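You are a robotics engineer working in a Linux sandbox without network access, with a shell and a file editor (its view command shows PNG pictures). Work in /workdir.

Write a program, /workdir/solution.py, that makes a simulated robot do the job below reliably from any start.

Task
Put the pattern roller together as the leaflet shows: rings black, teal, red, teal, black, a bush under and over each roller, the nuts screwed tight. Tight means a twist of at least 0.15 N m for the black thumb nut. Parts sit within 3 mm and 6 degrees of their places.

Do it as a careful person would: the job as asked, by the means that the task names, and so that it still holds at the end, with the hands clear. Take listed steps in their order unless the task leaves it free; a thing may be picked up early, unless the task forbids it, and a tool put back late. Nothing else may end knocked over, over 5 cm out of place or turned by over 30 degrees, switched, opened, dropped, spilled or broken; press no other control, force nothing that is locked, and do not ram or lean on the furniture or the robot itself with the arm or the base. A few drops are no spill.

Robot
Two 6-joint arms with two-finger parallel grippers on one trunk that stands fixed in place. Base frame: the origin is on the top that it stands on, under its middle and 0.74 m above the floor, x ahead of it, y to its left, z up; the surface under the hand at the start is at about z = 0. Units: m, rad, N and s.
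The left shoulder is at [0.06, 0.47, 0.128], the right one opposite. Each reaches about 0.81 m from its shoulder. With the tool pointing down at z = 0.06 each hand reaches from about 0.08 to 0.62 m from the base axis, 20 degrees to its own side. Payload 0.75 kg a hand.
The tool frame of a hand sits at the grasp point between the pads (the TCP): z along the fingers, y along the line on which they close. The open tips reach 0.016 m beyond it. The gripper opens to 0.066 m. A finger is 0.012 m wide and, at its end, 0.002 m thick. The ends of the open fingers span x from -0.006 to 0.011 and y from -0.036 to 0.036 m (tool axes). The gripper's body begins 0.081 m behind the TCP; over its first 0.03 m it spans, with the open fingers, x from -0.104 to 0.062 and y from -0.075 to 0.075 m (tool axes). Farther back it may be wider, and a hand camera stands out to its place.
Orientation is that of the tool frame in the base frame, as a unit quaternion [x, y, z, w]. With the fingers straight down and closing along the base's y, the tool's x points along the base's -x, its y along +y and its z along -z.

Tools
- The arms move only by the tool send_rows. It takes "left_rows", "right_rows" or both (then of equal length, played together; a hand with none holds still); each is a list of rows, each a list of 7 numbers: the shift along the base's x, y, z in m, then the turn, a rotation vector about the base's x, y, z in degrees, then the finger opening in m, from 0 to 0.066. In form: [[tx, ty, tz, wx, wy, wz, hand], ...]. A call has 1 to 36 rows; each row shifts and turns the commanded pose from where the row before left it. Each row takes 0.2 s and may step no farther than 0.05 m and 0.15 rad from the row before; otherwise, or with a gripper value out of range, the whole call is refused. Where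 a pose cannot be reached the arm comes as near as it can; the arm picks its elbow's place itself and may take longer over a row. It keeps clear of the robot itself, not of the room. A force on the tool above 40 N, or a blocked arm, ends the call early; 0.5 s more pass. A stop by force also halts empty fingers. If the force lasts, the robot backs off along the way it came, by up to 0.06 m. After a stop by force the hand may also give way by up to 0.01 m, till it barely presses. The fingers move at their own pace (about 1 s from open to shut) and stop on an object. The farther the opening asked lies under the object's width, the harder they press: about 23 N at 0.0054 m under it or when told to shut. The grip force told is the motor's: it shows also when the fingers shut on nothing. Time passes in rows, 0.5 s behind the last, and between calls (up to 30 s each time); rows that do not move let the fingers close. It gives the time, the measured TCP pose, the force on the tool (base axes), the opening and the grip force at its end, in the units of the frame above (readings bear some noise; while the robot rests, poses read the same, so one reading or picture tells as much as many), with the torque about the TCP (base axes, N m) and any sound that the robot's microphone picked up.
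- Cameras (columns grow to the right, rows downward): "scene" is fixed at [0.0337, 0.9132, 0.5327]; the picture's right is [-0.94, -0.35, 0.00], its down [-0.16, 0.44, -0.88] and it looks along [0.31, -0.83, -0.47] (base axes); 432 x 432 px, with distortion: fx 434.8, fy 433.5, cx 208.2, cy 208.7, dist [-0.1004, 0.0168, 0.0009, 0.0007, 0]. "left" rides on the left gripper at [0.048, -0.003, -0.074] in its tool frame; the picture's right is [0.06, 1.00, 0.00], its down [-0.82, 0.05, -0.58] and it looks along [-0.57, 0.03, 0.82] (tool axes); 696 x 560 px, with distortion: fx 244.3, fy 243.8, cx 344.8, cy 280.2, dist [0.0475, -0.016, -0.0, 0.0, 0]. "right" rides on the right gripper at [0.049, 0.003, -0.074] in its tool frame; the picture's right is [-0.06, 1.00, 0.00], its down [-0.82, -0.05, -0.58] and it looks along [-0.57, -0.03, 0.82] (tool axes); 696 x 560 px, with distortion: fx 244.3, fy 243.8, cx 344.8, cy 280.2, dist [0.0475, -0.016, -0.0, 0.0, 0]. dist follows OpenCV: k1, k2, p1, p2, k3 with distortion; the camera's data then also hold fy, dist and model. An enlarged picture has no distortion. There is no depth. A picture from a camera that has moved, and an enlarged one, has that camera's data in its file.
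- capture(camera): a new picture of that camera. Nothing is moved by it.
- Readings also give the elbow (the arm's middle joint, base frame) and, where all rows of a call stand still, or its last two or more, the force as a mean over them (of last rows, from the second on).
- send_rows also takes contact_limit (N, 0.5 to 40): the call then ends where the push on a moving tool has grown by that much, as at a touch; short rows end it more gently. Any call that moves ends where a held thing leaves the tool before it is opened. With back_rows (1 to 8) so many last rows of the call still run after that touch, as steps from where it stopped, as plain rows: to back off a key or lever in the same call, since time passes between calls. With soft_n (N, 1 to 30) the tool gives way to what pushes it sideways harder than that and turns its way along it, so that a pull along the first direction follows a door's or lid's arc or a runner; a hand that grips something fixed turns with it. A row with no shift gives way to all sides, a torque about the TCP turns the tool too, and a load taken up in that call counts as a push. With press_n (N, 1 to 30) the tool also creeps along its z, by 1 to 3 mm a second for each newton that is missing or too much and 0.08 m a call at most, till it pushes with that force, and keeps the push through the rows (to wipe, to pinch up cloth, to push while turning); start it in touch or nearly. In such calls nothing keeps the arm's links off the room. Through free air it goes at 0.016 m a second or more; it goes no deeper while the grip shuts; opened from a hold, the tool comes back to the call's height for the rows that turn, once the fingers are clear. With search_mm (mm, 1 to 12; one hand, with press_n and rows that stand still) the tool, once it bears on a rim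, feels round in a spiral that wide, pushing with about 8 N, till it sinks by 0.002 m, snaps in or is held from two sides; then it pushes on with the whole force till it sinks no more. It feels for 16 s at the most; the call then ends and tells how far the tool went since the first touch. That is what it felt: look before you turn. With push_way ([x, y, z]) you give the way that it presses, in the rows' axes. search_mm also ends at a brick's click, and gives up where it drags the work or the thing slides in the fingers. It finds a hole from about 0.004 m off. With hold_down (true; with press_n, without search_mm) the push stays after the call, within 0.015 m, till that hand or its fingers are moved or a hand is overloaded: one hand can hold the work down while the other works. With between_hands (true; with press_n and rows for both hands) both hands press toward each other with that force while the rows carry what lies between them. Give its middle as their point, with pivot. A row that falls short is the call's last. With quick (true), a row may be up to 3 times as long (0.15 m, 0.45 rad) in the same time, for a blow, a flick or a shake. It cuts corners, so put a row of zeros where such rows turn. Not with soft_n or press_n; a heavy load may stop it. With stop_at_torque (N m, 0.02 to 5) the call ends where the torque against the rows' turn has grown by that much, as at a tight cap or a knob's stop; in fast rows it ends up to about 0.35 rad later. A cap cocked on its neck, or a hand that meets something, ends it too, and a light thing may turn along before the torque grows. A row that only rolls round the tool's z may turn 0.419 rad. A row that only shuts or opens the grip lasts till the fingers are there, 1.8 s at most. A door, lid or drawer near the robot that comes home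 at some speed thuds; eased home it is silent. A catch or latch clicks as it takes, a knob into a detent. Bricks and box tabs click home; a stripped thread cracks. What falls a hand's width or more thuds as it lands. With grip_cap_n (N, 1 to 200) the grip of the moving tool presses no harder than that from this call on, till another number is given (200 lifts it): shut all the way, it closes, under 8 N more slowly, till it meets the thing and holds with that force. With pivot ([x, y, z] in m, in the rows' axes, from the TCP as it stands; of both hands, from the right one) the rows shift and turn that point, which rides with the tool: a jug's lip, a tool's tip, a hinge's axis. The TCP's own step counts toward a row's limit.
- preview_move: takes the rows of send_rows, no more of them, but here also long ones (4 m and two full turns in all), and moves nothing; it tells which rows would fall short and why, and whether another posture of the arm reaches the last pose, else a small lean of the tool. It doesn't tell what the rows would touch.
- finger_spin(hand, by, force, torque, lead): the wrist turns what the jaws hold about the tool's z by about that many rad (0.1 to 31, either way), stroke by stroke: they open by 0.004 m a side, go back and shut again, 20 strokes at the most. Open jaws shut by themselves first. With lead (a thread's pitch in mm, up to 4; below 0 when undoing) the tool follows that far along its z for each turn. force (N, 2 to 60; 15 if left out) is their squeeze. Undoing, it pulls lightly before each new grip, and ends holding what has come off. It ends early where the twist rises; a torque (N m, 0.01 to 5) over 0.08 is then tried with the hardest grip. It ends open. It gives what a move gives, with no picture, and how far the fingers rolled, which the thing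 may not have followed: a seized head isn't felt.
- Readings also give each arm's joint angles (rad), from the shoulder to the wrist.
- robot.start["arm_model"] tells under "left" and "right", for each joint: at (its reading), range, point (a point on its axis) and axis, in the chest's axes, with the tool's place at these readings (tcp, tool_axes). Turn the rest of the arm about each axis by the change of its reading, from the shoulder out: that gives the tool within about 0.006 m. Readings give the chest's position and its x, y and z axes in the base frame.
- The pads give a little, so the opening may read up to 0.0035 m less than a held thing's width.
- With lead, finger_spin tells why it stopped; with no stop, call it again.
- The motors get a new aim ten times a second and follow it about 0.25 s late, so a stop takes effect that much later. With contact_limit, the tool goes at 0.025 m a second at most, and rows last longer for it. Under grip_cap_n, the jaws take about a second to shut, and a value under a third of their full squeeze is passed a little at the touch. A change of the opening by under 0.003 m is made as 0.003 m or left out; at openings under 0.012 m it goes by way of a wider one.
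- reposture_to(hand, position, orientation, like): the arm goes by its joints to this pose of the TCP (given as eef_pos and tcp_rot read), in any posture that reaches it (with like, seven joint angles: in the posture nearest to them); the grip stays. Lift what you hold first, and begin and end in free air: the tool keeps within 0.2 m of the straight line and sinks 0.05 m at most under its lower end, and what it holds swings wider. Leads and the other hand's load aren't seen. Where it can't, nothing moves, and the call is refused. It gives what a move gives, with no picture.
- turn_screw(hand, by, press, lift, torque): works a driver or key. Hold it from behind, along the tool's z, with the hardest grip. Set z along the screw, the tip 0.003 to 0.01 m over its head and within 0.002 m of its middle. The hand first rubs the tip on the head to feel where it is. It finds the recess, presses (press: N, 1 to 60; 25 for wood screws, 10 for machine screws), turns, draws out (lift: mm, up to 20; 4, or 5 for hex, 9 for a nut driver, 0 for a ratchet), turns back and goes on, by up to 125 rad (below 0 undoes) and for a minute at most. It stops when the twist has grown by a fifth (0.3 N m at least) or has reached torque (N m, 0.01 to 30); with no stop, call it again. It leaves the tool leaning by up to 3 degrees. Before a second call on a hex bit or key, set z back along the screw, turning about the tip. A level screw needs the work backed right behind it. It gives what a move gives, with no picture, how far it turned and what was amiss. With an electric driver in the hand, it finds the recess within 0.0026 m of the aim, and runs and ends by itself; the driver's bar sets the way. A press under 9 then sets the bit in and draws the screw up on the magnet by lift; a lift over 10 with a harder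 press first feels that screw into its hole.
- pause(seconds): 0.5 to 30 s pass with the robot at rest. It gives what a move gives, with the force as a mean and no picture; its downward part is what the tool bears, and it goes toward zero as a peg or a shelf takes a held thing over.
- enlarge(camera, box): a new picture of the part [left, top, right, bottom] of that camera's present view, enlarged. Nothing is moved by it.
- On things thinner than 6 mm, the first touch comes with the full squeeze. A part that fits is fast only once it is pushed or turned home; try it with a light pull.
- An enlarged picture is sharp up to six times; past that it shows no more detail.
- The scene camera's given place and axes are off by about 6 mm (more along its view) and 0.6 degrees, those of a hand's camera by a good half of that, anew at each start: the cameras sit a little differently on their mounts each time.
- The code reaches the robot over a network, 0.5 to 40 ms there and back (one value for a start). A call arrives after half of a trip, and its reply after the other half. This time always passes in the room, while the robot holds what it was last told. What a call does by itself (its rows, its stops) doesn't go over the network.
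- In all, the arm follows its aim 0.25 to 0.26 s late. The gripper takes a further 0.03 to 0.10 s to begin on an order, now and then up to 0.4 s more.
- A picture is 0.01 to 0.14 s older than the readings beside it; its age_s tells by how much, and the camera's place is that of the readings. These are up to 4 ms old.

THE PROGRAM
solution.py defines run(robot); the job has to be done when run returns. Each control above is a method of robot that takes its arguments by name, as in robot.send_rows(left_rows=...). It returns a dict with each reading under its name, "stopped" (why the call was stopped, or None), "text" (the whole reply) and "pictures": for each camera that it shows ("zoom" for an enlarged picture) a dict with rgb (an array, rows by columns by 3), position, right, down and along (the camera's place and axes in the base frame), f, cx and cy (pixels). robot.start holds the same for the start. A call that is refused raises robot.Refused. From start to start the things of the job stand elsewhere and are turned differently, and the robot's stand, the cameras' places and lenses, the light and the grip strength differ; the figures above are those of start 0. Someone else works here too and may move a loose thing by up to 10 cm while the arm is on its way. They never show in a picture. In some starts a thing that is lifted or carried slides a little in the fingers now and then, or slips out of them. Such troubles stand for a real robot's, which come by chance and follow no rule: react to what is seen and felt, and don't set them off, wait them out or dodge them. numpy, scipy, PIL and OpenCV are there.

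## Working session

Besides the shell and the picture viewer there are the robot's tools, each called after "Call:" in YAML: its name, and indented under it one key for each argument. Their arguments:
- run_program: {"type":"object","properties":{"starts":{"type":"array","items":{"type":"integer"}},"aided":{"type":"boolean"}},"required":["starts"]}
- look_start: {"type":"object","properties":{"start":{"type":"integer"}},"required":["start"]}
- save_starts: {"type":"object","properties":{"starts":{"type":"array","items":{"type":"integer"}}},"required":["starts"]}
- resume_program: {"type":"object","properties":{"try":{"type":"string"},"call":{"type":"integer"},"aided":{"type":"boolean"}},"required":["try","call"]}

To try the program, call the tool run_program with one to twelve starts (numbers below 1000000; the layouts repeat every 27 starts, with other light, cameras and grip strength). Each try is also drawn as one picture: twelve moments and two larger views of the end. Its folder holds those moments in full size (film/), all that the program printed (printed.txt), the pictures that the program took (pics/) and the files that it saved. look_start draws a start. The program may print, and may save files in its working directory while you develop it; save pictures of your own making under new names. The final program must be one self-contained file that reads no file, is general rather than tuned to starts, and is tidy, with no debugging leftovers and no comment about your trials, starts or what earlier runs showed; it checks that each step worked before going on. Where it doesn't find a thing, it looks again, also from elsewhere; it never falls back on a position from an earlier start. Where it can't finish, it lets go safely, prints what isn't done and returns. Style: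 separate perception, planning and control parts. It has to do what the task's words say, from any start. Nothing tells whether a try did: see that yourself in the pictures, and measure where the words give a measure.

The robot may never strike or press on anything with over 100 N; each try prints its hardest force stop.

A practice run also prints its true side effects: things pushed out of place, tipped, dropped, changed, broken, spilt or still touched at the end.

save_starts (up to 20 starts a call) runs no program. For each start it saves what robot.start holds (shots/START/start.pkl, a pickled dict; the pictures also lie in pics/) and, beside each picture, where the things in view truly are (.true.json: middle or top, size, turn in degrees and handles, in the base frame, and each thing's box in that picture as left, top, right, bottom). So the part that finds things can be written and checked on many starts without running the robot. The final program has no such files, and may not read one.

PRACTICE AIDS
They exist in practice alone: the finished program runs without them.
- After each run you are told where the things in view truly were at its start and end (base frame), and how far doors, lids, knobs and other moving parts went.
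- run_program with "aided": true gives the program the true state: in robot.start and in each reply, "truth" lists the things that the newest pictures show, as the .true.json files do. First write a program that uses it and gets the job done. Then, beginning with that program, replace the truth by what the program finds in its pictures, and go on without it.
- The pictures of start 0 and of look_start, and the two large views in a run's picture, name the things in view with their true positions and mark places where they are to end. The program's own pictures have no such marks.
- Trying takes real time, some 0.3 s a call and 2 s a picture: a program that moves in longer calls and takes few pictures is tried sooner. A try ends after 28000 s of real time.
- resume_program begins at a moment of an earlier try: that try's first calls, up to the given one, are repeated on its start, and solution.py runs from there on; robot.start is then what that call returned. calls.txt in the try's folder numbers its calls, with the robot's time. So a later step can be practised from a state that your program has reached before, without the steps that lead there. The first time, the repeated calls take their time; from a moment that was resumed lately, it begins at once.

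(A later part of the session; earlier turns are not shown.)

```bash
cd /workdir; cat src/60_job.py
```

```text
# ======================================================================================
# Control: the two arms at the bench
# ======================================================================================

class Workplace:
    """Moves the arms about among the things and keeps the map of them up to date."""

    FIRST_LOOKS = [(0.33, 0.16, 0), (0.28, 0.08, 40), (0.36, 0.1, -40), (0.25, 0.25, -30)]
    TOUR = [((-0.05, 0.14, 0.24), -40, 0), ((0.02, 0.16, 0.22), 40, -10), ((-0.03, 0.06, 0.22), -90, 15), ((0.08, 0.2, 0.2), 90, -10)]
    SPOTS = np.array([(x, y, 0.03) for x in np.arange(-0.22, 0.25, 0.04) for y in np.arange(-0.5, 0.48, 0.04)
                      if LEAFLET.distance(np.array([x, y, 0.03])) > 0.01 and JIG.distance(np.array([x, y, 0.03])) > 0.01])

    def __init__(self, robot):
        self.link, self.scene = Link(robot), Scene()
        self.hands = [Hand(self.link, side) for side in ("left", "right")]
        self.parked = set()

    def other(self, hand):
        return self.hands[hand is self.hands[0]]

    def holder(self):
        return next((hand for hand in self.hands if hand.load), None)

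    def note_lost(self, shape, place):
        """Marks where to begin the search for a part."""
        self.scene.loose.append(Part(shape, resting(shape, place, np.eye(3)), 0.0))

    def park_posture(self, hand):
        return hand.chain.solve(pose((0.25, math.copysign(0.44, hand.chain.shoulder[1]), 0.28), DOWN))

    def other_arm(self, hand):
        """The other arm where it waits while this one works."""
        return arm_solids(self.other(hand).model, self.park_posture(self.other(hand)))

    def space(self, hand, opening=0.0):
        load = load_clusters(hand.load.shape, hand.load.T) if hand.load else ()
        return Space(hand.model, self.scene.solids() + self.other_arm(hand), max(opening, hand.width), load)

    def travel(self, hand, goal, opening=None):
        self.park(self.other(hand))
        self.parked.discard(hand)
        if opening is not None and abs(opening - hand.opening) > 2 * MM and self.space(hand, opening).room([hand.q])[0] > 5 * MM:
            hand.grip(opening)
        hand.swing_to(self.space(hand).route(hand.q, goal))
        if opening is not None and abs(opening - hand.opening) > 2 * MM:
            hand.grip(opening)

    def park(self, hand):
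        if hand not in self.parked:
            hand.swing_to(self.space(hand).route(hand.q, self.park_posture(hand)))
            self.parked.add(hand)

    def look(self, hand, points=None, **options):
        view = hand.look(points, **options)
        view.screens = self.other_arm(hand) + trunk_solids(hand.model)
        if hand.load:
            view.screens += [Placed(solid, hand.model.tool(view.q)) for solid in hand.load.solids]
        return view

    def look_round(self, hand, others=()):
        """Takes a whole picture, and corrects the arm's model and the map by it."""
        view, held = self.look(hand), [hand.load] if hand.load else []
        if register(view, self.scene.screens(view, bench=False)):
            self.scene.review(view)
            for shape in KIT:
                if self.scene.trusted(shape) or self.scene.lacking(shape, held) > 0:
                    self.scene.discover(shape, [view], others, held)
            self.scene.tidy(held)
        return view

    def get_bearings(self):
        """Finds the bench with each hand's camera, learns how the arms truly move, and maps the parts."""
        for hand in self.hands:
            hand.swing_to([self.park_posture(hand)], WIDE_OPEN)
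            self.parked.add(hand)
        views = []
        for hand in self.hands:
            own = self.find_bench_with(hand)
            side = math.copysign(1, hand.chain.shoulder[1])
            for (x, y, z), yaw, pitch in self.TOUR:
                hand.swing_to([hand.posture(pose((x, side * (y + 0.04) - 0.04, z), tool_axes(side * yaw * DEG, pitch * DEG)))])
                own.append(hand.look())
                register(own[-1])
            for view in self.sweep(hand, Hand.look, own):
                register(view)
            hand.model.mount = find_mount(own, hand.told_mount)
            hand.model.restart(hand.model.stand)
            views += [view for view in own if register(view)]
            hand.swing_to([self.park_posture(hand)])
        for view in views:
            view.screens = self.other_arm(view.hand) + trunk_solids(view.hand.model)
        for shape in KIT:
            self.scene.discover(shape, views)

    def find_bench_with(self, hand):
        side, views = math.copysign(1, hand.chain.shoulder[1]), [hand.first_view]
        for x, y, yaw in self.FIRST_LOOKS:
            hand.swing_to([hand.posture(pose((x, side * y, 0.24), tool_axes(side * yaw * DEG)))])
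            views.append(hand.look())
            hand.model.mount = find_mount(views, hand.told_mount)
            views[-1].T = hand.model.camera(views[-1].q)
            bench = find_bench(views[-1])
            if bench:
                hand.model.restart(inverse(pose(bench.T[:3, 3] * (1, 1, 0), about_z(math.atan2(bench.T[1, 0], bench.T[0, 0])))))
                register(views[-1])
                return views[-1:]
        raise Trouble("the bench with the cage wasn't found")

    def sweep(self, hand, look, views):
        """Looks over a hand's side of the bench till all of it has been seen twice. Yields each new view."""
        side = math.copysign(1, hand.chain.shoulder[1])
        spots = self.SPOTS[side * (self.SPOTS[:, 1] + 0.04) > -0.05]
        seen = sum((well_seen(view, spots) for view in views), np.zeros(len(spots)))
        for _ in range(8):
            wanted = np.array([1, 0.3, 0])[np.minimum(seen, 2).astype(int)]
            space = Space(hand.model, self.scene.solids(), WIDE_OPEN)
            q, clear = survey_posture(space, hand.q, spots, wanted, self.scene.screens(), hand.lens)
            if q is None or wanted @ clear < 2.5:
                return
            hand.swing_to(space.route(hand.q, q), WIDE_OPEN)
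            seen += clear
            views.append(look(hand))
            yield views[-1]

    def search(self, shape, hands):
        """Looks over the bench again until a part of this shape turns up."""
        for hand in hands:
            self.travel(hand, self.park_posture(hand), WIDE_OPEN)
            views = []
            for _ in self.sweep(hand, lambda hand: self.look_round(hand, views), views):
                if self.scene.trusted(shape):
                    return
        raise Trouble(f"no {shape.name} was found")

    def examine(self, hand, part):
        """Looks at a part from near by, and from another side if its attitude is in doubt."""
        shape, views, guesses = part.shape, [], [part.T]
        distance = 0.05 + 0.35 * np.ptp(shape.corners, axis=0).max()
        for _ in range(3):
            screens, eyes = self.scene.screens(without=part), [view.eye for view in views]
            self.travel(hand, viewpoint(self.space(hand, WIDE_OPEN), hand.q, part.points, screens, distance, eyes), WIDE_OPEN)
            self.look_round(hand)
            if part.merit == 0:
                break
            views.append(self.look(hand, part.points, finest=shape.finest))
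            fits = likeliest_poses(views, shape, guesses, self.scene.screens(views[-1], part))
            note("examine", shape.name, [(round(fit.score, 2), round(tilt_of(shape, fit.T) / DEG)) for fit in fits[:5]], fits and fits[0].T[:3, 3] / MM)
            if not fits or worth(fits[0]) < 0.3:
                break
            if worth(fits[0]) > (1.0 if shape is NUT else 0.65, 0.56, 0.48)[len(views) - 1]:
                part.T, part.merit = above_ground(shape, fits[0].T, views[-1].eye), worth(fits[0])
                return
            guesses = [fit.T for fit in fits[:3]]
        part.merit = 0.0
        raise Trouble(f"the {shape.name} isn't where it was")

    def measure_load(self, hand, view=None):
        """Finds how the part lies in the fingers."""
        part = hand.load
        if not hand.has_load:
            raise Trouble(f"the {part.shape.name} has slipped out of the fingers")
        view = view or self.look(hand, apply(hand.tool, part.points), finest=part.shape.finest)
        fit = fit_held(view, part.shape, part.T)
        note("held", round(fit.score, 2), fit.count, gap(part.T, fit.T)[:3] / MM, gap(part.T, fit.T)[3:] / DEG)
        if worth(fit) < 0.3:
            raise Trouble(f"the {part.shape.name} can't be made out in the fingers")
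        part.T = fit.T

    def take(self, hand, part, pick):
        """Goes to a part, looks once more, grips it and lifts it."""
        to_tool = inverse(pick.hold.held)
        part.T = part.T @ pick.symmetry
        T = part.T @ to_tool
        part.tried.append(T)
        self.travel(hand, hand.posture(shifted(T, -pick.back * T[:3, 2])), pick.opening)
        view = self.look(hand, part.points, finest=part.shape.finest)
        fit = fit_nearby(view, part.shape, part.T, self.scene.screens(view, part))
        note("before", round(fit.score, 2), fit.count, gap(part.T, fit.T)[:3] / MM, gap(part.T, fit.T)[3:] / DEG)
        if worth(fit) < 0.4:
            raise Trouble(f"the {part.shape.name} isn't where it was")
        part.T = above_ground(part.shape, fit.T, view.eye)
        T = part.T @ to_tool
        hand.settle(shifted(T, -pick.back * T[:3, 2]), 1 * MM, T[:3, 2], PAD)
        hand.slide(T)
        note("at part", (T[:3, :3].T @ gap(T, hand.tool)[:3]) / MM)
        hand.held_width = hand.grip(0)
        note("grip", hand.width / MM, hand.reading("finger_force"))
        if abs(hand.width - pick.hold.width) > 6 * MM:
            hand.grip(pick.opening)
            hand.slide(shifted(T, -pick.back * T[:3, 2]))
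            raise Trouble(f"the fingers missed the {part.shape.name}")
        self.scene.loose.remove(part)
        way_up = part.T[:3, 2] * np.sign(part.T[2, 2]) if lift_of(part) > 0.03 else EZ
        lifted = shifted(T, lift_of(part) * way_up)
        hand.load, part.T, part.failures, part.tried = part, inverse(hand.tool) @ part.T, 0, []
        part.T[1, 3] = pick.hold.held[1, 3]
        hand.slide(lifted)
        self.measure_load(hand)

    def push(self, hand, part, push):
        """Pushes a part along with the shut fingers."""
        back = -PUSH_BACK * push.start[:3, 2]
        self.travel(hand, hand.posture(shifted(push.start, back)), 0.0)
        hand.settle(shifted(push.start, back), 1.5 * MM, push.start[:3, 2], PAD)
        try:
            hand.slide(push.start)
            note("behind", gap(push.start, hand.tool)[:3] / MM)
            hand.slide(shifted(push.start, push.stroke), contact_limit=25)
        finally:
            note("pushed", gap(shifted(push.start, push.stroke), hand.tool)[:3] / MM)
            heading = unit(push.stroke)
            part.T = shifted(part.T, max(0.0, gap(push.start, hand.tool)[:3] @ heading - PUSH_GAP + 4 * MM) * heading)
            hand.slide(shifted(hand.model.tool(hand.wish), back - 4 * MM * heading))

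    def plan_put(self, hand, seat):
        hold = Hold(hand.load.T, hand.width, 0.0)
        return plan_put(hand.model, self.scene.solids() + self.other_arm(hand), hold, seat, hand.q, slack=0.02)

    def let_go(self, hand, T, rise, parts):
        """Opens the fingers, notes the part among these and goes straight up to so far above T."""
        part, hand.load = hand.load, None
        part.T = hand.tool @ part.T
        parts.append(part)
        hand.grip(hand.held_width + LET_GO + 2 * MM)
        hand.slide(shifted(T, rise * EZ))
        note("left", gap(shifted(T, rise * EZ), hand.tool)[:3] / MM)
        return part

    def put_down(self, hand, seats):
        """Puts the held part on the first of these seats on the board that the arm can manage and that is seen to be free."""
        part = hand.load
        for seat in seats:
            put = self.plan_put(hand, seat)
            if put is None:
                continue
            over, spot = shifted(put.pose @ inverse(part.T), seat.hover * EZ), apply(put.pose, part.shape.corners)
            self.travel(hand, inspection_posture(self.space(hand), over, spot, part.solids, hand.present_lens()))
            self.look_round(hand)
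            self.measure_load(hand)
            T = put.pose @ inverse(part.T)
            if self.space(hand, hand.width + LET_GO).room([hand.posture(shifted(T, put.release * EZ))], floors=False)[0] > 0:
                self.travel(hand, hand.posture(shifted(T, seat.hover * EZ)))
                hand.settle(shifted(T, seat.hover * EZ), 3 * MM)
                hand.slide(shifted(T, put.release * EZ))
                self.let_go(hand, T, seat.hover, self.scene.loose)
                part.T = resting(part.shape, put.pose[:3, 3], put.pose[:3, :3] if tilt_of(part.shape, put.pose) > 0.6 else np.eye(3))
                return
        raise Trouble(f"there is nowhere to put the {part.shape.name} down")

    def set_aside(self, hand):
        """Puts the held part down on the board, upright if it can."""
        part = hand.load
        spots = free_spots(self.scene, part, [hand.model])
        self.put_down(hand, [board_seat(part.shape, spot, tilts) for tilts in [*ways_to_stand(part.shape), LYING] for spot in spots[:4]])


# ======================================================================================
# The job
# ======================================================================================

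def stacked(stud, bottom, *shapes):
    levels = bottom + np.cumsum([0] + [shape.height for shape in shapes])
    return [(shape, stud, level) for shape, level in zip(shapes, levels)]


ROLLER_BOTTOM, ROLLER_TOP = CAGE_FLOOR + BUSH.height, CAGE_FLOOR + BUSH.height + FOAM.height
STEPS = [(BUSH, END_ROD, CAGE_FLOOR), (BUSH, MIDDLE_ROD, CAGE_FLOOR),
         *stacked(END_ROD, ROLLER_BOTTOM, BLACK_RING, TEAL_RING, RED_RING, TEAL_RING, BLACK_RING),
         (FOAM, MIDDLE_ROD, ROLLER_BOTTOM), (BUSH, END_ROD, ROLLER_TOP), (BUSH, MIDDLE_ROD, ROLLER_TOP),
         (HANDLE, POST, CAGE_FLOOR), (PLATE, MIDDLE_ROD, SHOULDER),
         *[(NUT, stud, PLATE_TOP) for stud in (MIDDLE_ROD, END_ROD, POST)]]
WRIST_END, FINGERTIPS, TIGHT = 2.8, 16 * MM * EZ, 0.15
NUT_OPENING, ABOVE_NUT = NUT.width + 13 * MM, 15 * MM * EZ
STUD_NAMES = {END_ROD: "end rod", MIDDLE_ROD: "middle rod", POST: "square post"}


class Job(Workplace):
    def __init__(self, robot):
        super().__init__(robot)
        self.steps_done, self.attempt, self.worker = 0, 0, None
        self.tightened = {}  # nut: the hand that turned it, and the middle of its seat as that hand found it

    def plan(self, hand, part, seat):
        choice = [SPINNING_HOLD] if part.shape is NUT and seat.stud is not None else None
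        return plan_transfer(hand.model, self.scene, self.other_arm(hand), part, seat, hand.q, choice)

    def best_plan(self, part, seat):
        plans = [(self.plan(hand, part, seat), hand) for hand in self.hands]
        return min((plan for plan in plans if plan[0]), key=lambda plan: plan[0].cost + 0.15 * (plan[1] in self.parked), default=None)
< truncated lines 292-353 >
...e_gripped(part, self.scene.solids(part) + rollers):
                with contextlib.suppress(Trouble):
                    self.examine(self.nearest_hands(part.place)[0], part)
                    self.restage(part, dict(seats)[part.shape])

    def can_finish_from(self, part, spot, seat):
        was, part.T = part.T, resting(part.shape, spot, np.eye(3))
        plan = self.best_plan(part, seat)
        part.T = was
        return plan is not None

    def line_up(self, hand, seat):
        """Brings the held part over its stud by sight. Returns the tool's pose at the seat, and the put."""
        part, put = hand.load, self.plan_put(hand, seat)
        if put is None:
            raise Trouble(f"the {part.shape.name} is held so that it can't go on")
        over = shifted(put.pose @ inverse(part.T), seat.hover * EZ)
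        stud = np.array([(0, seat.stud, z) for z in (SHOULDER + 4 * MM, TIP)])
        self.travel(hand, inspection_posture(self.space(hand), over, stud, part.solids, hand.present_lens()))
        self.look_round(hand)
        tip = np.array([(0, seat.stud, z) for z in (SHOULDER - 0.01, TIP)])
        view = self.look(hand, np.vstack([tip, apply(hand.tool, part.points)]), finest=0.8 * part.shape.finest)
        self.measure_load(hand, view)
        view.screens = [Placed(solid, hand.model.tool(view.q)) for solid in part.solids]
        cage = fit_cage(view, self.scene.screens(view, bench=False))
        note("cage", round(cage.score, 2), cage.count, (apply(cage.T, tip[1]) - tip[1]) / MM, turn_vector(cage.T[:3, :3]) / DEG)
        T = (cage.T if worth(cage) > 0.3 else pose()) @ put.pose @ inverse(part.T)
        over = shifted(T, seat.hover * EZ)
        self.travel(hand, self.space(hand).raised(hand.posture(over), 14 * MM))
        note("above", gap(over, hand.tool)[:3] / MM)
        hand.settle(over, 0.5 * MM, point=apply(part.T, -part.shape.height / 2 * EZ))
        return T, put

    def feel_down(self, hand, T, rise):
        """Lowers the tool to so far above T; where the part catches, rubs it in. Returns T, moved to where it went in."""
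        for attempt in range(7):
            if attempt:
                hand.rub(shifted(T, (rise + short - 4.5 * MM) * EZ), (2.2 + 0.3 * attempt) * MM, np.array([0, 90]) * DEG + 0.6 * attempt)
            hand.slide(shifted(T, rise * EZ), 4 * MM)
            off = hand.tool[:3, 3] - T[:3, 3]
            short = off[2] - rise
            note("down", (off - rise * EZ) / MM, hand.reading("wrist_force"))
            if norm(off[:2]) > 7 * MM:
                break
            if short < 4.5 * MM:
                return shifted(T, off * (0.7, 0.7, 0)) if attempt else T
        raise Trouble(f"the {hand.load.shape.name} didn't go on")

    def slide_home(self, hand, T, release):
        """Lowers a threaded part in stages to so far above T. Where it binds, lines up anew by how it lies in the fingers."""
        for _ in range(10):
            rise = max(release, hand.tool[2, 3] - T[2, 3] - 25 * MM)
            hand.slide(shifted(T, rise * EZ), 10 * MM)
            short = hand.tool[2, 3] - T[2, 3] - rise
            note("seat", gap(shifted(T, rise * EZ), hand.tool)[:3] / MM, hand.reading("wrist_force"), rise / MM)
            if short > 9 * MM:
                hand.slide(shifted(T, (rise + short + 3 * MM) * EZ))
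                goal = T @ hand.load.T
                self.measure_load(hand)
                T = goal @ inverse(hand.load.T)
            elif rise == release:
                if short > 3 * MM:
                    hand.slide(shifted(T, (rise - short) * EZ))
                break
        return T

    def thread_on(self, hand, seat):
        T, put = self.line_up(hand, seat)
        past_tip = seat.hover - 16 * MM
        try:
            for rise in [past_tip] * int(past_tip > seat.entered + 4 * MM) + [seat.entered]:
                T = self.feel_down(hand, T, rise)
        except Trouble:
            if hand.has_load:
                hand.slide(shifted(T, (seat.hover + 6 * MM) * EZ))
                raise
        hand.load.felt_on = hand.has_load
        if hand.has_load and put.release < seat.entered:
            with contextlib.suppress(Trouble):
                T = self.slide_home(hand, T, put.release)
        self.let_go(hand, T, seat.hover, self.scene.mounted).T = put.pose

    def check_seated(self, hand, part):
        """Makes sure that a part sits where it belongs, if need be from other sides and with the other hand's camera."""
        eyes, best = [], 0.0
        for looker in (hand, hand, hand, self.other(hand)):
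            with contextlib.suppress(Trouble):
                if eyes:
                    screens = self.scene.screens(without=part)
                    self.travel(looker, viewpoint(self.space(looker, WIDE_OPEN), looker.q, part.points, screens, 0.08, eyes), WIDE_OPEN)
                    self.look_round(looker)
                view = self.look(looker, part.points, finest=part.shape.finest)
                eyes.append(view.eye)
                fit = fit_part([view], part.shape, part.T, 2.5 * MM, self.scene.screens(view, part), tip=0.03)
                note("seated", round(fit.score, 2), fit.count, gap(part.T, fit.T)[:3] / MM, gap(part.T, fit.T)[3:] / DEG)
                if worth(fit) > 0.45 and norm(fit.T[:3, 3] - part.place - 1.5 * MM * EZ) < 4 * MM:
                    return
                best = max(best, worth(fit))
        if not part.felt_on or (best < 0.2 and not part.shape.pale):
            self.give_up_on(part)
            raise Trouble(f"the {part.shape.name} isn't on the cage")
        if best > 0.55:
            raise Trouble(f"the {part.shape.name} isn't on its seat")
        print(f"The {part.shape.name} was felt to go on, but can't be made out there.")

    def give_up_on(self, part):
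        self.scene.mounted.remove(part)
        self.tightened.pop(part, None)
        self.note_lost(part.shape, part.place)

    def has_caught(self, hand, stud):
        """Whether a picture shows the held nut right over its stud."""
        view = self.look(hand, (0, stud, PLATE_TOP) + revolved([(0.03, 0)], 8), finest=0.8 * NUT.finest)
        self.measure_load(hand, view)
        foot = apply(hand.model.tool(view.q) @ hand.load.T, -NUT.height / 2 * EZ)
        return nut_offset(view, foot, stud, [part.place for part in self.tightened]) < (2.7 + 0.15 * self.attempt) * MM

    def start_nut(self, hand, seat):
        """Presses the held nut on its stud, gives it the first turn, and lets go if it has caught. Returns the middle of its seat."""
        T, put = self.line_up(hand, seat)
        part, foot = hand.load, apply(T @ hand.load.T, -NUT.height / 2 * EZ)
        hand.slide(shifted(T, 2 * MM * EZ), 3 * MM)
        note("on stud", (apply(hand.tool @ part.T, -NUT.height / 2 * EZ) - foot) / MM, hand.q[5])
        try:
            hand.roll(WRIST_END, 0.25)
            note("started", (apply(hand.tool, FINGERTIPS) - foot) / MM)
            if not self.has_caught(hand, seat.stud):
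                raise Trouble("the thumb nut has missed its stud")
        except Trouble:
            if hand.has_load:
                with contextlib.suppress(Trouble):
                    hand.roll(-WRIST_END - 0.1, 0.25)
                hand.slide(shifted(hand.model.tool(hand.wish), 20 * MM * EZ), 4 * MM)
            else:
                self.leave_on_stud(hand, put)
            raise
        self.leave_on_stud(hand, put)
        return foot

    def leave_on_stud(self, hand, put):
        """Notes a nut as on its stud, where one that slipped out of the fingers is looked for first as well."""
        part, hand.load = hand.load, None
        part.T = put.pose
        self.scene.mounted.append(part)
        self.leave_nut(hand)

    def leave_nut(self, hand):
        hand.grip(NUT_OPENING)
        hand.slide(shifted(hand.model.tool(hand.wish), ABOVE_NUT))

    def return_to_nut(self, hand, part):
        """Brings the open fingers over a nut that is on its stud. Returns the middle of its seat."""
        foot = part.place - NUT.height / 2 * EZ
        poses = [pose(foot + FINGERTIPS + ABOVE_NUT + 10 * MM * EZ, R @ DOWN) for R in BEARINGS]
        postures = [q for q in map(hand.model.solve, poses) if q is not None]
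        if not postures:
            raise Trouble(f"the {hand.side} hand can't reach the nut")
        self.travel(hand, min(postures, key=lambda q: abs(q[5] + WRIST_END)), NUT_OPENING)
        self.look_round(hand)
        if part in self.tightened:
            return self.tightened[part][1]
        view = self.look(hand, part.points, finest=NUT.finest)
        fit = fit_part([view], NUT, shifted(part.T, 4 * MM * EZ), 3 * MM, self.scene.screens(view, part), tip=0.05)
        note("nut again", round(fit.score, 2), fit.count, gap(part.T, fit.T)[:3] / MM)
        if worth(fit) > 0.35:
            return foot + (fit.T[:3, 3] - part.place) * (0.5, 0.5, 0)
        self.give_up_on(part)
        raise Trouble("the thumb nut isn't on its stud")

    def grip_nut(self, hand, tips, inset):
        """From above a nut, grips it with the fingertips at this point, and so far toward the pads' middle from the wrist's axis."""
        R = hand.model.tool(hand.wish)[:3, :3]
        T = pose(tips + FINGERTIPS - inset * R[:, 0], swing(R[:, 2], -EZ) @ R)
        hand.settle(shifted(T, ABOVE_NUT), 1.2 * MM)
        hand.slide(T)
        short = hand.tool[2, 3] - T[2, 3]
        if abs(short) > 1.5 * MM:
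            hand.slide(shifted(T, -0.8 * np.clip(short, -5 * MM, 5 * MM) * EZ))
        note("at nut", 0, short / MM, (apply(hand.tool, FINGERTIPS) - tips) / MM)
        return abs(hand.grip(0) - NUT.width) < 6 * MM

    def turn_nut(self, hand, twists, free_step):
        """One stroke, in steps that are short where the nut resists. Adds the twists felt, and tells whether they show it tight."""
        while hand.wish[5] < WRIST_END:
            step = free_step if free_step > WRIST_END or max(twists[-2:]) < 0.5 * TIGHT else 0.1
            try:
                twists.append(hand.roll(min(WRIST_END, hand.wish[5] + step)) - np.median(hand.idle_twists))
            except Trouble:
                if max(twists[-10:]) > 1.65 * TIGHT:
                    return True
                raise
            if np.mean(sorted(twists[-10:])[-3:]) > 1.65 * TIGHT or np.median(twists[-20:]) > 1.3 * TIGHT:
                return True
        return False

    def tighten(self, hand, part, foot, quick_strokes):
        """Turns a nut stroke by stroke till it is tight. The twist doesn't count where the fingertips may rub on the plate."""
        twists, (step, inset) = [0.0] * 20, (0.15, 2.5 * MM) if part in self.tightened else (0.4, 0.6 * MM)
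        for stroke in range(12):
            hand.idle_twists.append(hand.roll(-WRIST_END))
            quick_strokes *= twists[-1] < 0.8 * TIGHT
            try:
                if not self.grip_nut(hand, foot + (7 + max(0, quick_strokes - stroke)) * MM * EZ, inset):
                    raise Trouble("the fingers missed the thumb nut")
                if self.turn_nut(hand, twists, 2 * WRIST_END if stroke < quick_strokes else step):
                    if apply(hand.tool, FINGERTIPS)[2] > foot[2] + 4 * MM:
                        part.felt_on, self.tightened[part] = True, (hand, foot)
                        return
                    twists += [0.0] * 20
            finally:
                note("turned", stroke, np.median(hand.idle_twists), (np.array(twists[20:][-14:]) * 100).astype(int), hand.wish[5], hand.width / MM, (apply(hand.tool, FINGERTIPS) - foot) / MM)
                self.leave_nut(hand)
        raise Trouble("the thumb nut doesn't get tight")

    def persist(self, task, action):
        """Repeats an action till it works out."""
        for self.attempt in range(12):
            try:
                return action()
            except Trouble as trouble:
                print(f"{task}: {trouble}")
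                self.recover()
        raise Trouble(f"one step kept failing ({task})")

    def mount(self, seat, shape, count):
        """Puts a part on its seat as the one after so many others, going on from where an earlier attempt ended."""
        if len(self.scene.mounted) == count:
            self.worker = self.holder() or self.fetch(shape, seat)
            if shape is NUT:
                foot = self.start_nut(self.worker, seat)
                self.tighten(self.worker, self.scene.mounted[-1], foot, quick_strokes=3)
            else:
                self.thread_on(self.worker, seat)
        elif shape is NUT:
            self.tighten_again(self.worker, self.scene.mounted[-1])
        self.check_seated(self.worker, self.scene.mounted[-1])

    def tighten_again(self, hand, part):
        self.tighten(hand, part, self.return_to_nut(hand, part), quick_strokes=0)

    def do_step(self, shape, stud, bottom):
        seat, count = stud_seat(shape, stud, bottom), len(self.scene.mounted)
        self.persist(f"{shape.name}, {STUD_NAMES[stud]}", lambda: self.mount(seat, shape, count))

    def go_over_nuts(self):
        """Tightening a nut may ease those before it, so these are tried once more."""
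        for part, (hand, _) in list(self.tightened.items())[:-1]:
            note("== again", part.place / MM)
            self.persist("going over the nuts", lambda: self.tighten_again(hand, part))

    def recover(self):
        """Notes a part that has left the fingers, and sets one down that has failed twice as it is held."""
        hand = self.holder()
        if hand and not hand.has_load:
            self.note_lost(hand.load.shape, hand.tool[:3, 3])
            hand.load = None
        elif hand:
            hand.load.failures += 1
            if hand.load.failures > 1:
                with contextlib.suppress(Trouble):
                    self.set_aside(hand)

    def do(self, steps):
        for step in steps:
            note("==", step[0].name, STUD_NAMES[step[1]])
            self.do_step(*step)
            self.steps_done += 1

    def withdraw(self):
        """Sets down what is still held, and takes both hands clear."""
        for hand in sorted(self.hands, key=lambda hand: hand in self.parked):
            for action in (self.set_aside,) * bool(hand.load and hand.has_load) + (self.park,):
                try:
                    action(hand)
                except Trouble as trouble:
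                    print(f"Withdrawing the {hand.side} hand: {trouble}")


def run(robot):
    job = Job(robot)
    try:
        job.get_bearings()
        job.clear_round_cage()
        job.do(STEPS)
        job.go_over_nuts()
        print("The pattern roller is assembled.")
    except Trouble as trouble:
        missing = ", ".join(f"{shape.name} ({STUD_NAMES[stud]})" for shape, stud, _ in STEPS[job.steps_done:])
        print(f"Stopped because {trouble}. Not done: {missing or 'the last check of the nuts'}.")
    job.withdraw()
```

```bash
cd /workdir; sed -n 288,356p src/60_job.py
```

```text
    def best_plan(self, part, seat):
        plans = [(self.plan(hand, part, seat), hand) for hand in self.hands]
        return min((plan for plan in plans if plan[0]), key=lambda plan: plan[0].cost + 0.15 * (plan[1] in self.parked), default=None)

    def nearest_hands(self, place):
        return sorted(self.hands, key=lambda hand: norm(hand.model.links(hand.q)[0] - place))

    def fetch(self, shape, seat):
        """Takes a part so that it can go on its seat, setting it down elsewhere first if need be. Returns the hand."""
        for _ in range(4):
            if not self.scene.trusted(shape):
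                self.search(shape, self.nearest_hands(next((part.place for part in self.scene.loose if part.shape is shape), EY)))
            options = [(part, self.best_plan(part, seat)) for part in self.scene.trusted(shape)]
            part, plan = min(options, key=lambda option: option[0].failures + 0.6 * (option[1] is None)
                             + 2 * max(0.0, 0.65 - option[0].merit) + norm(option[0].place))
            part.failures += 1
            self.examine(plan[1] if plan else self.nearest_hands(part.place)[0], part)
            plan = self.best_plan(part, seat)
            if plan:
                note("plan", plan[1].side, round(plan[0].cost, 2), plan[0].hold.held[:3, 2], plan[0].opening, plan[0].back)
                self.take(plan[1], part, plan[0])
                return plan[1]
            self.restage(part, seat)
        raise Trouble(f"no {shape.name} could be taken the right way")

    def restage(self, part, seat):
        """Moves a part to where it can be taken the right way, or at least turns it a step toward upright."""
        stages = [(LYING, False)] if part.shape is HANDLE else [(UPRIGHT, True), (UPRIGHT, False), (LYING, False)]
        for (tilts, last), hand in itertools.product(stages, self.nearest_hands(part.place)):
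            spots = free_spots(self.scene, part, [each.model for each in (self.hands if last else [hand])])
            spots = [spot for spot in spots if not last or self.can_finish_from(part, spot, seat)]
            for k, spot in enumerate(spots[:3]):
                pick = self.plan(hand, part, board_seat(part.shape, spot, tilts))
                if pick:
                    note("restage", hand.side, tilts[0], last, spot / MM, round(pick.cost, 2), pick.hold.held[:3, 2])
                    self.take(hand, part, pick)
                    ways = [LYING] if tilts is LYING else ways_to_stand(part.shape)
                    self.put_down(hand, [board_seat(part.shape, spot, way) for spot in spots[k:] for way in ways])
                    part.failures = -1
                    return
        self.push_out(part)

    def can_be_gripped(self, part, solids):
        solids = solids + part.solids
        return any(plan_pick(hand.model, solids, part, hold, hand.q, 3 * MM) for hold in holds(part.shape) for hand in self.hands)

    def push_out(self, part):
        """Pushes a part toward the nearest place where there is room to grip it."""
        solids = self.scene.solids(part)
        for way in ways_out(part, solids):
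            T = pose_after(part, way)
            if clearance(T, load_clusters(part.shape, pose()), solids)[0] > 0 and self.can_be_gripped(Part(part.shape, T), solids):
                for hand in self.nearest_hands(part.place):
                    push = plan_push(hand.model, solids + self.other_arm(hand), part, way, hand.q)
                    if push:
                        note("push", hand.side, way / MM, round(push.cost, 2), push.start[:3, 2])
                        return self.push(hand, part, push)
        raise Trouble(f"the {part.shape.name} can't be gripped where it lies")

    def clear_round_cage(self):
        """Moves away the parts that the rollers would shut in."""
        seats = [(shape, stud_seat(shape, stud, bottom)) for shape, stud, bottom in STEPS]
        rollers = [solid for shape, seat in seats if shape in (*RINGS, FOAM) for solid in Part(shape, seat.poses[0][0]).solids]
        for part in [part for part in self.scene.loose if JIG.distance(part.place) < 0.08 and part.shape not in (PLATE, HANDLE)]:
            if not self.can_be_gripped(part, self.scene.solids(part) + rollers):
                with contextlib.suppress(Trouble):
                    self.examine(self.nearest_hands(part.place)[0], part)
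                    self.restage(part, dict(seats)[part.shape])
```

```bash
cd /workdir; cat src/40_plan.py
```

```text
# ======================================================================================
# Planning: free space and ways through it
# ======================================================================================

WIDE_OPEN = 0.066
DOWN = np.diag([-1.0, 1.0, -1.0])
FAR = 30 * MM


def tool_axes(yaw, pitch=0.0):
    """The tool pointing down, tipped away from its camera by pitch and turned about the vertical by yaw."""
    return about_z(yaw) @ about_y(-pitch) @ DOWN


class Cluster:
    """Small spheres that stand for a piece of the hand or its load, in the tool frame."""

    def __init__(self, centres, radius):
        self.centres, self.radius = np.asarray(centres), radius
        self.hub = (self.centres.min(0) + self.centres.max(0)) / 2
        self.reach = np.linalg.norm(self.centres - self.hub, axis=1).max() + radius


def block(low, high, radius=9 * MM):
    inner = Box(np.multiply(low, MM) + 0.7 * radius, np.multiply(high, MM) - 0.7 * radius)
    return Cluster(inner.surface(1.9 * radius), radius)


GRIPPER_BODY = [block((-30, -78, -112), (35, -26, -78)), block((-30, -26, -112), (35, 26, -78)),
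                block((-30, 26, -112), (35, 78, -78)), block((30, -15, -102), (66, 15, -64)),
                block((-107, -37, -162), (-30, 37, -90)), Cluster([(0, 0, -0.13), (0, 0, -0.165), (0, 0, -0.2)], 0.048)]
# Cross sections of a finger in mm: z, then x from and to, then y beyond the pad from and to.
FINGER_SECTIONS = np.array([(-78, -28, 28, 7, 42), (-55, -28, 28, 7, 36), (-38, -22, 21, 5, 31),
                            (-25, -17, 16.1, 4, 19.7), (16, -2.5, 8.5, 0, 2)])


@functools.lru_cache(maxsize=64)
def finger_clusters(opening):
    clusters = []
    for levels, radius in (((16, 12, 8, 4, 0, -5), 0.0), ((-10, -16, -22, -29, -36), 1 * MM), ((-44, -53, -62, -72), 2 * MM)):
        points = []
        for z in levels:
            x0, x1, y0, y1 = (np.interp(z, FINGER_SECTIONS[:, 0], column) for column in FINGER_SECTIONS.T[1:])
            across, out = np.linspace(x0, x1, 3 + int((x1 - x0) / 12)), np.linspace(y0, y1, 2 + int((y1 - y0) / 9))
            points += [(x, y, z) for x in across for y in out if x in (x0, x1) or y in (y0, y1)]
        points = np.array(points) * MM + EY * opening / 2
        clusters += [Cluster(points * (1, side, 1), radius) for side in (-1, 1)]
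    return clusters


def load_clusters(shape, held):
    return [Cluster(apply(held, solid.surface(7 * MM)), 0.0) for solid in shape.hull]


def clearance(tools, clusters, solids):
    """The least distance between the clusters and the solids at each tool pose, up to FAR."""
    tools = np.asarray(tools).reshape(-1, 4, 4)
    R, p = tools[:, :3, :3].transpose(0, 2, 1), tools[:, None, :3, 3]
    hubs, reaches = np.array([c.hub for c in clusters]) @ R + p, np.array([c.reach for c in clusters])
    room = np.full(len(tools), FAR)
    for solid in solids:
        near = solid.distance(hubs) - reaches < room[:, None]
        for k in np.flatnonzero(near.any(0)):
            at = np.flatnonzero(near[:, k])
            distance = solid.distance(clusters[k].centres @ R[at] + p[at]).min(1) - clusters[k].radius
            room[at] = np.minimum(room[at], distance)
    return room


def trunk_solids(model):
    """The robot's trunk and, last, the foot of this arm."""
    foot, trunk = apply(model.base, model.chain.shoulder)[:2], model.base[:2, 3]
    return [Cylinder(0.06, 0, 0.06, *trunk), Cylinder(0.04, 0, 1, *trunk), Cylinder(0.075, 0, 0.18, *foot), Cylinder(0.115, 0, 0.02, *foot)]


def arm_solids(model, q):
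    shoulder, elbow, wrist, tool = model.links(q)
    return [rod_between(shoulder, elbow, 0.05), rod_between(elbow, wrist, 0.045), *trunk_solids(model)[2:],
            Placed(Box((-0.11, -0.08, -0.22), (0.07, 0.08, -0.06)), tool), Placed(Box((-0.03, -0.075, -0.06), (0.03, 0.075, 0.016)), tool)]


class Space:
    """The room that one arm has among these solids, with its fingers so far open and this load."""

    TRAVEL_ROOM = 16 * MM

    def __init__(self, model, solids, opening, load=()):
        self.model, self.opening = model, opening
        self.solids = [*solids, *SURROUNDINGS, *trunk_solids(model)]
        self.clusters = [*finger_clusters(round(opening, 3)), *GRIPPER_BODY, *load]
        self.barred = Cylinder(0.126, 0, 0.092, *model.chain.shoulder[:2])

    def room(self, postures, floors=True):
        """The clearance of the hand, its load and the forearm in each posture; none where the robot bars it, round its foot."""
        links = [self.model.links(q) for q in postures]
        room = clearance([link[3] for link in links], self.clusters, self.solids + (FLOORS if floors else []))
        share = np.linspace(0.3, 1, 7)[:, None]
        forearms = np.array([elbow + share * (wrist - elbow) for _, elbow, wrist, _ in links])
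        if forearms[..., 2].min() < 0.25 or forearms[..., 0].max() > 0.2:
            for solid in self.solids[:-2]:
                room = np.minimum(room, solid.distance(forearms).min(1) - 0.04)
        for k, (q, link) in enumerate(zip(postures, links)):
            if norm(link[3][:3, 3] - link[0]) < 0.3 and clearance(self.model.chain.forward(q), self.clusters, [self.barred])[0] < 0:
                room[k] = min(room[k], 0.0)
        return room

    def headroom(self, postures):
        """How far the fingertips stay above the board and the table; the rest of the hand has to stay 5 mm higher."""
        tools = [self.model.tool(q) for q in postures]
        return np.minimum(clearance(tools, self.clusters[:2], FLOORS), clearance(tools, self.clusters[2:], FLOORS) - 5 * MM)

    def is_clear(self, stops, end_room):
        """Whether a way keeps its distance; near its ends it needs little more room than they have."""
        for step in (0.05, 0.009):
            postures = way_through(stops, step)
            need = np.full(len(postures), self.TRAVEL_ROOM)
            for end, room in zip((stops[0], stops[-1]), end_room):
                need = np.minimum(need, [room - 1.5 * MM + 0.12 * stride(q, end) for q in postures])
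            if (self.room(postures) < need).any():
                return False
        return True

    def route(self, start, goal):
        """Postures to stop by on a clear way from start to goal."""
        end_room = self.room([start, goal])
        if self.is_clear([start, goal], end_room):
            return [goal]
        chance, trials = np.random.default_rng(0), []
        for lift in itertools.product((0, 0.04, 0.08, 0.14, 0.22), repeat=2):
            trials.append([self.raised(q, height) for q, height in zip((start, goal), lift) if height])
            middle = (start + goal) / 2
            trials.append([self.raised(q, height) for q, height in zip((start, middle, goal), (lift[0], max(lift) + 0.06, lift[1])) if height])
        trials.sort(key=lambda vias: sum(map(stride, [start, *vias], [*vias, goal])))
        for _ in range(120):
            trials.append([self.raised(start + (goal - start) * share + chance.normal(size=6) * (0.1, 0.1, 0.15, 0.1, 0.2, 0.3),
                                       chance.uniform(0.03, 0.25)) for share in chance.uniform((0, 0.6), (0.4, 1))])
        for vias in trials:
            if vias and all(self.model.ease(q) > 0 for q in vias) and self.is_clear([start, *vias, goal], end_room):
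                return [*vias, goal]
        raise Trouble("there is no clear way")

    def raised(self, q, height):
        """A posture with the hand higher up; where the arm is too short for that, it swings up."""
        T = self.model.tool(q)
        for share in (1, 0.6, 0.3):
            lifted = self.model.solve(shifted(T, share * height * EZ))
            if lifted is not None and np.abs(lifted - q).max() < 1.5:
                q, height = lifted, (1 - share) * height
                break
        radius = max(norm((T[:3, 3] - self.model.links(q)[0])[:2]), 0.25)
        return q - np.array([0, height / radius, 0, 0, 0, 0])


def stride(a, b):
    """Roughly how far the hand's outermost parts move between two postures."""
    return norm((a - b) * (0.55, 0.5, 0.42, 0.22, 0.24, 0.13))


def way_through(stops, step):
    """Postures along straight lines in joint space, about this far apart at the hand."""
    postures = []
    for a, b in zip(stops, stops[1:]):
        count = 1 + int(stride(a, b) / step)
        postures += [a + (b - a) * (i + 1) / count for i in range(count)]
    return postures


def viewpoint(space, now, points, screens, distance, earlier=(), pitches=(-25, 0, 25)):
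    """A posture near the present one from which the camera sees these points, from a direction unlike the earlier."""
    target, options = points.mean(0), []
    for yaw, pitch, back in itertools.product(range(-180, 180, 20), pitches, (0, 0.04, 0.09, 0.15)):
        R = tool_axes(yaw * DEG, pitch * DEG)
        T = pose(target - R @ (0.15 * back, 0, distance + back), R)
        q = space.model.solve(T)
        if q is not None:
            eye = apply(T, space.model.mount[:3, 3])
            likeness = sum(max(0.0, 0.75 - angle(eye - target, other - target)) for other in earlier)
            cost = 0.5 * stride(q, now) + 4 * back + 1.5 * likeness + 0.4 * max(0.0, 0.2 - space.model.ease(q))
            options.append((cost + 0.3 * max(0.0, angle(eye - target, EZ) - 0.6), q, eye))
    options.sort(key=lambda option: option[0])
    best = (math.inf, None)
    for first in range(0, len(options), 16):
        batch = options[first:first + 16]
        for (cost, q, eye), room in zip(batch, space.room([option[1] for option in batch])):
            if room > 18 * MM and cost < best[0]:
                best = min(best, (cost + 2 * hidden(eye, points, screens).mean(), q), key=lambda option: option[0])
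    if best[1] is None:
        raise Trouble("there is nowhere to look from")
    return best[1]


def well_seen(view, spots):
    sight = spots - view.eye
    steep = np.linalg.norm(sight[:, :2], axis=1) < -0.85 * sight[:, 2]
    return view.shows(view.project(spots), 30) & (sight @ view.T[:3, 2] > 0.15) & steep


def survey_posture(space, now, spots, wanted, screens, lens):
    """The posture from which the camera sees most of the wanted spots well, and which spots those are."""
    options = []
    for x, y, z, yaw, pitch in itertools.product((-0.15, -0.05, 0.06), np.arange(-0.42, 0.43, 0.12), (0.2, 0.25),
                                                 range(-180, 180, 45), (-20, 0)):
        T = pose((x, y, z), tool_axes(yaw * DEG, pitch * DEG))
        q = space.model.solve(T)
        if q is not None:
            lens.T = T @ space.model.mount
            seen = well_seen(lens, spots)
            options.append(((wanted * seen).sum() / (1 + 0.5 * stride(q, now)), q, lens.eye, seen))
    options.sort(key=lambda option: -option[0])
    best = (0, None, None)
    for gain, q, eye, seen in options:
        if gain <= best[0]:
            break
        if space.room([q])[0] > 25 * MM:
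            clear = seen & ~hidden(eye, spots, screens)
            best = max(best, (gain * (wanted * clear).sum() / (wanted * seen).sum(), q, clear), key=lambda option: option[0])
    return best[1:]
```

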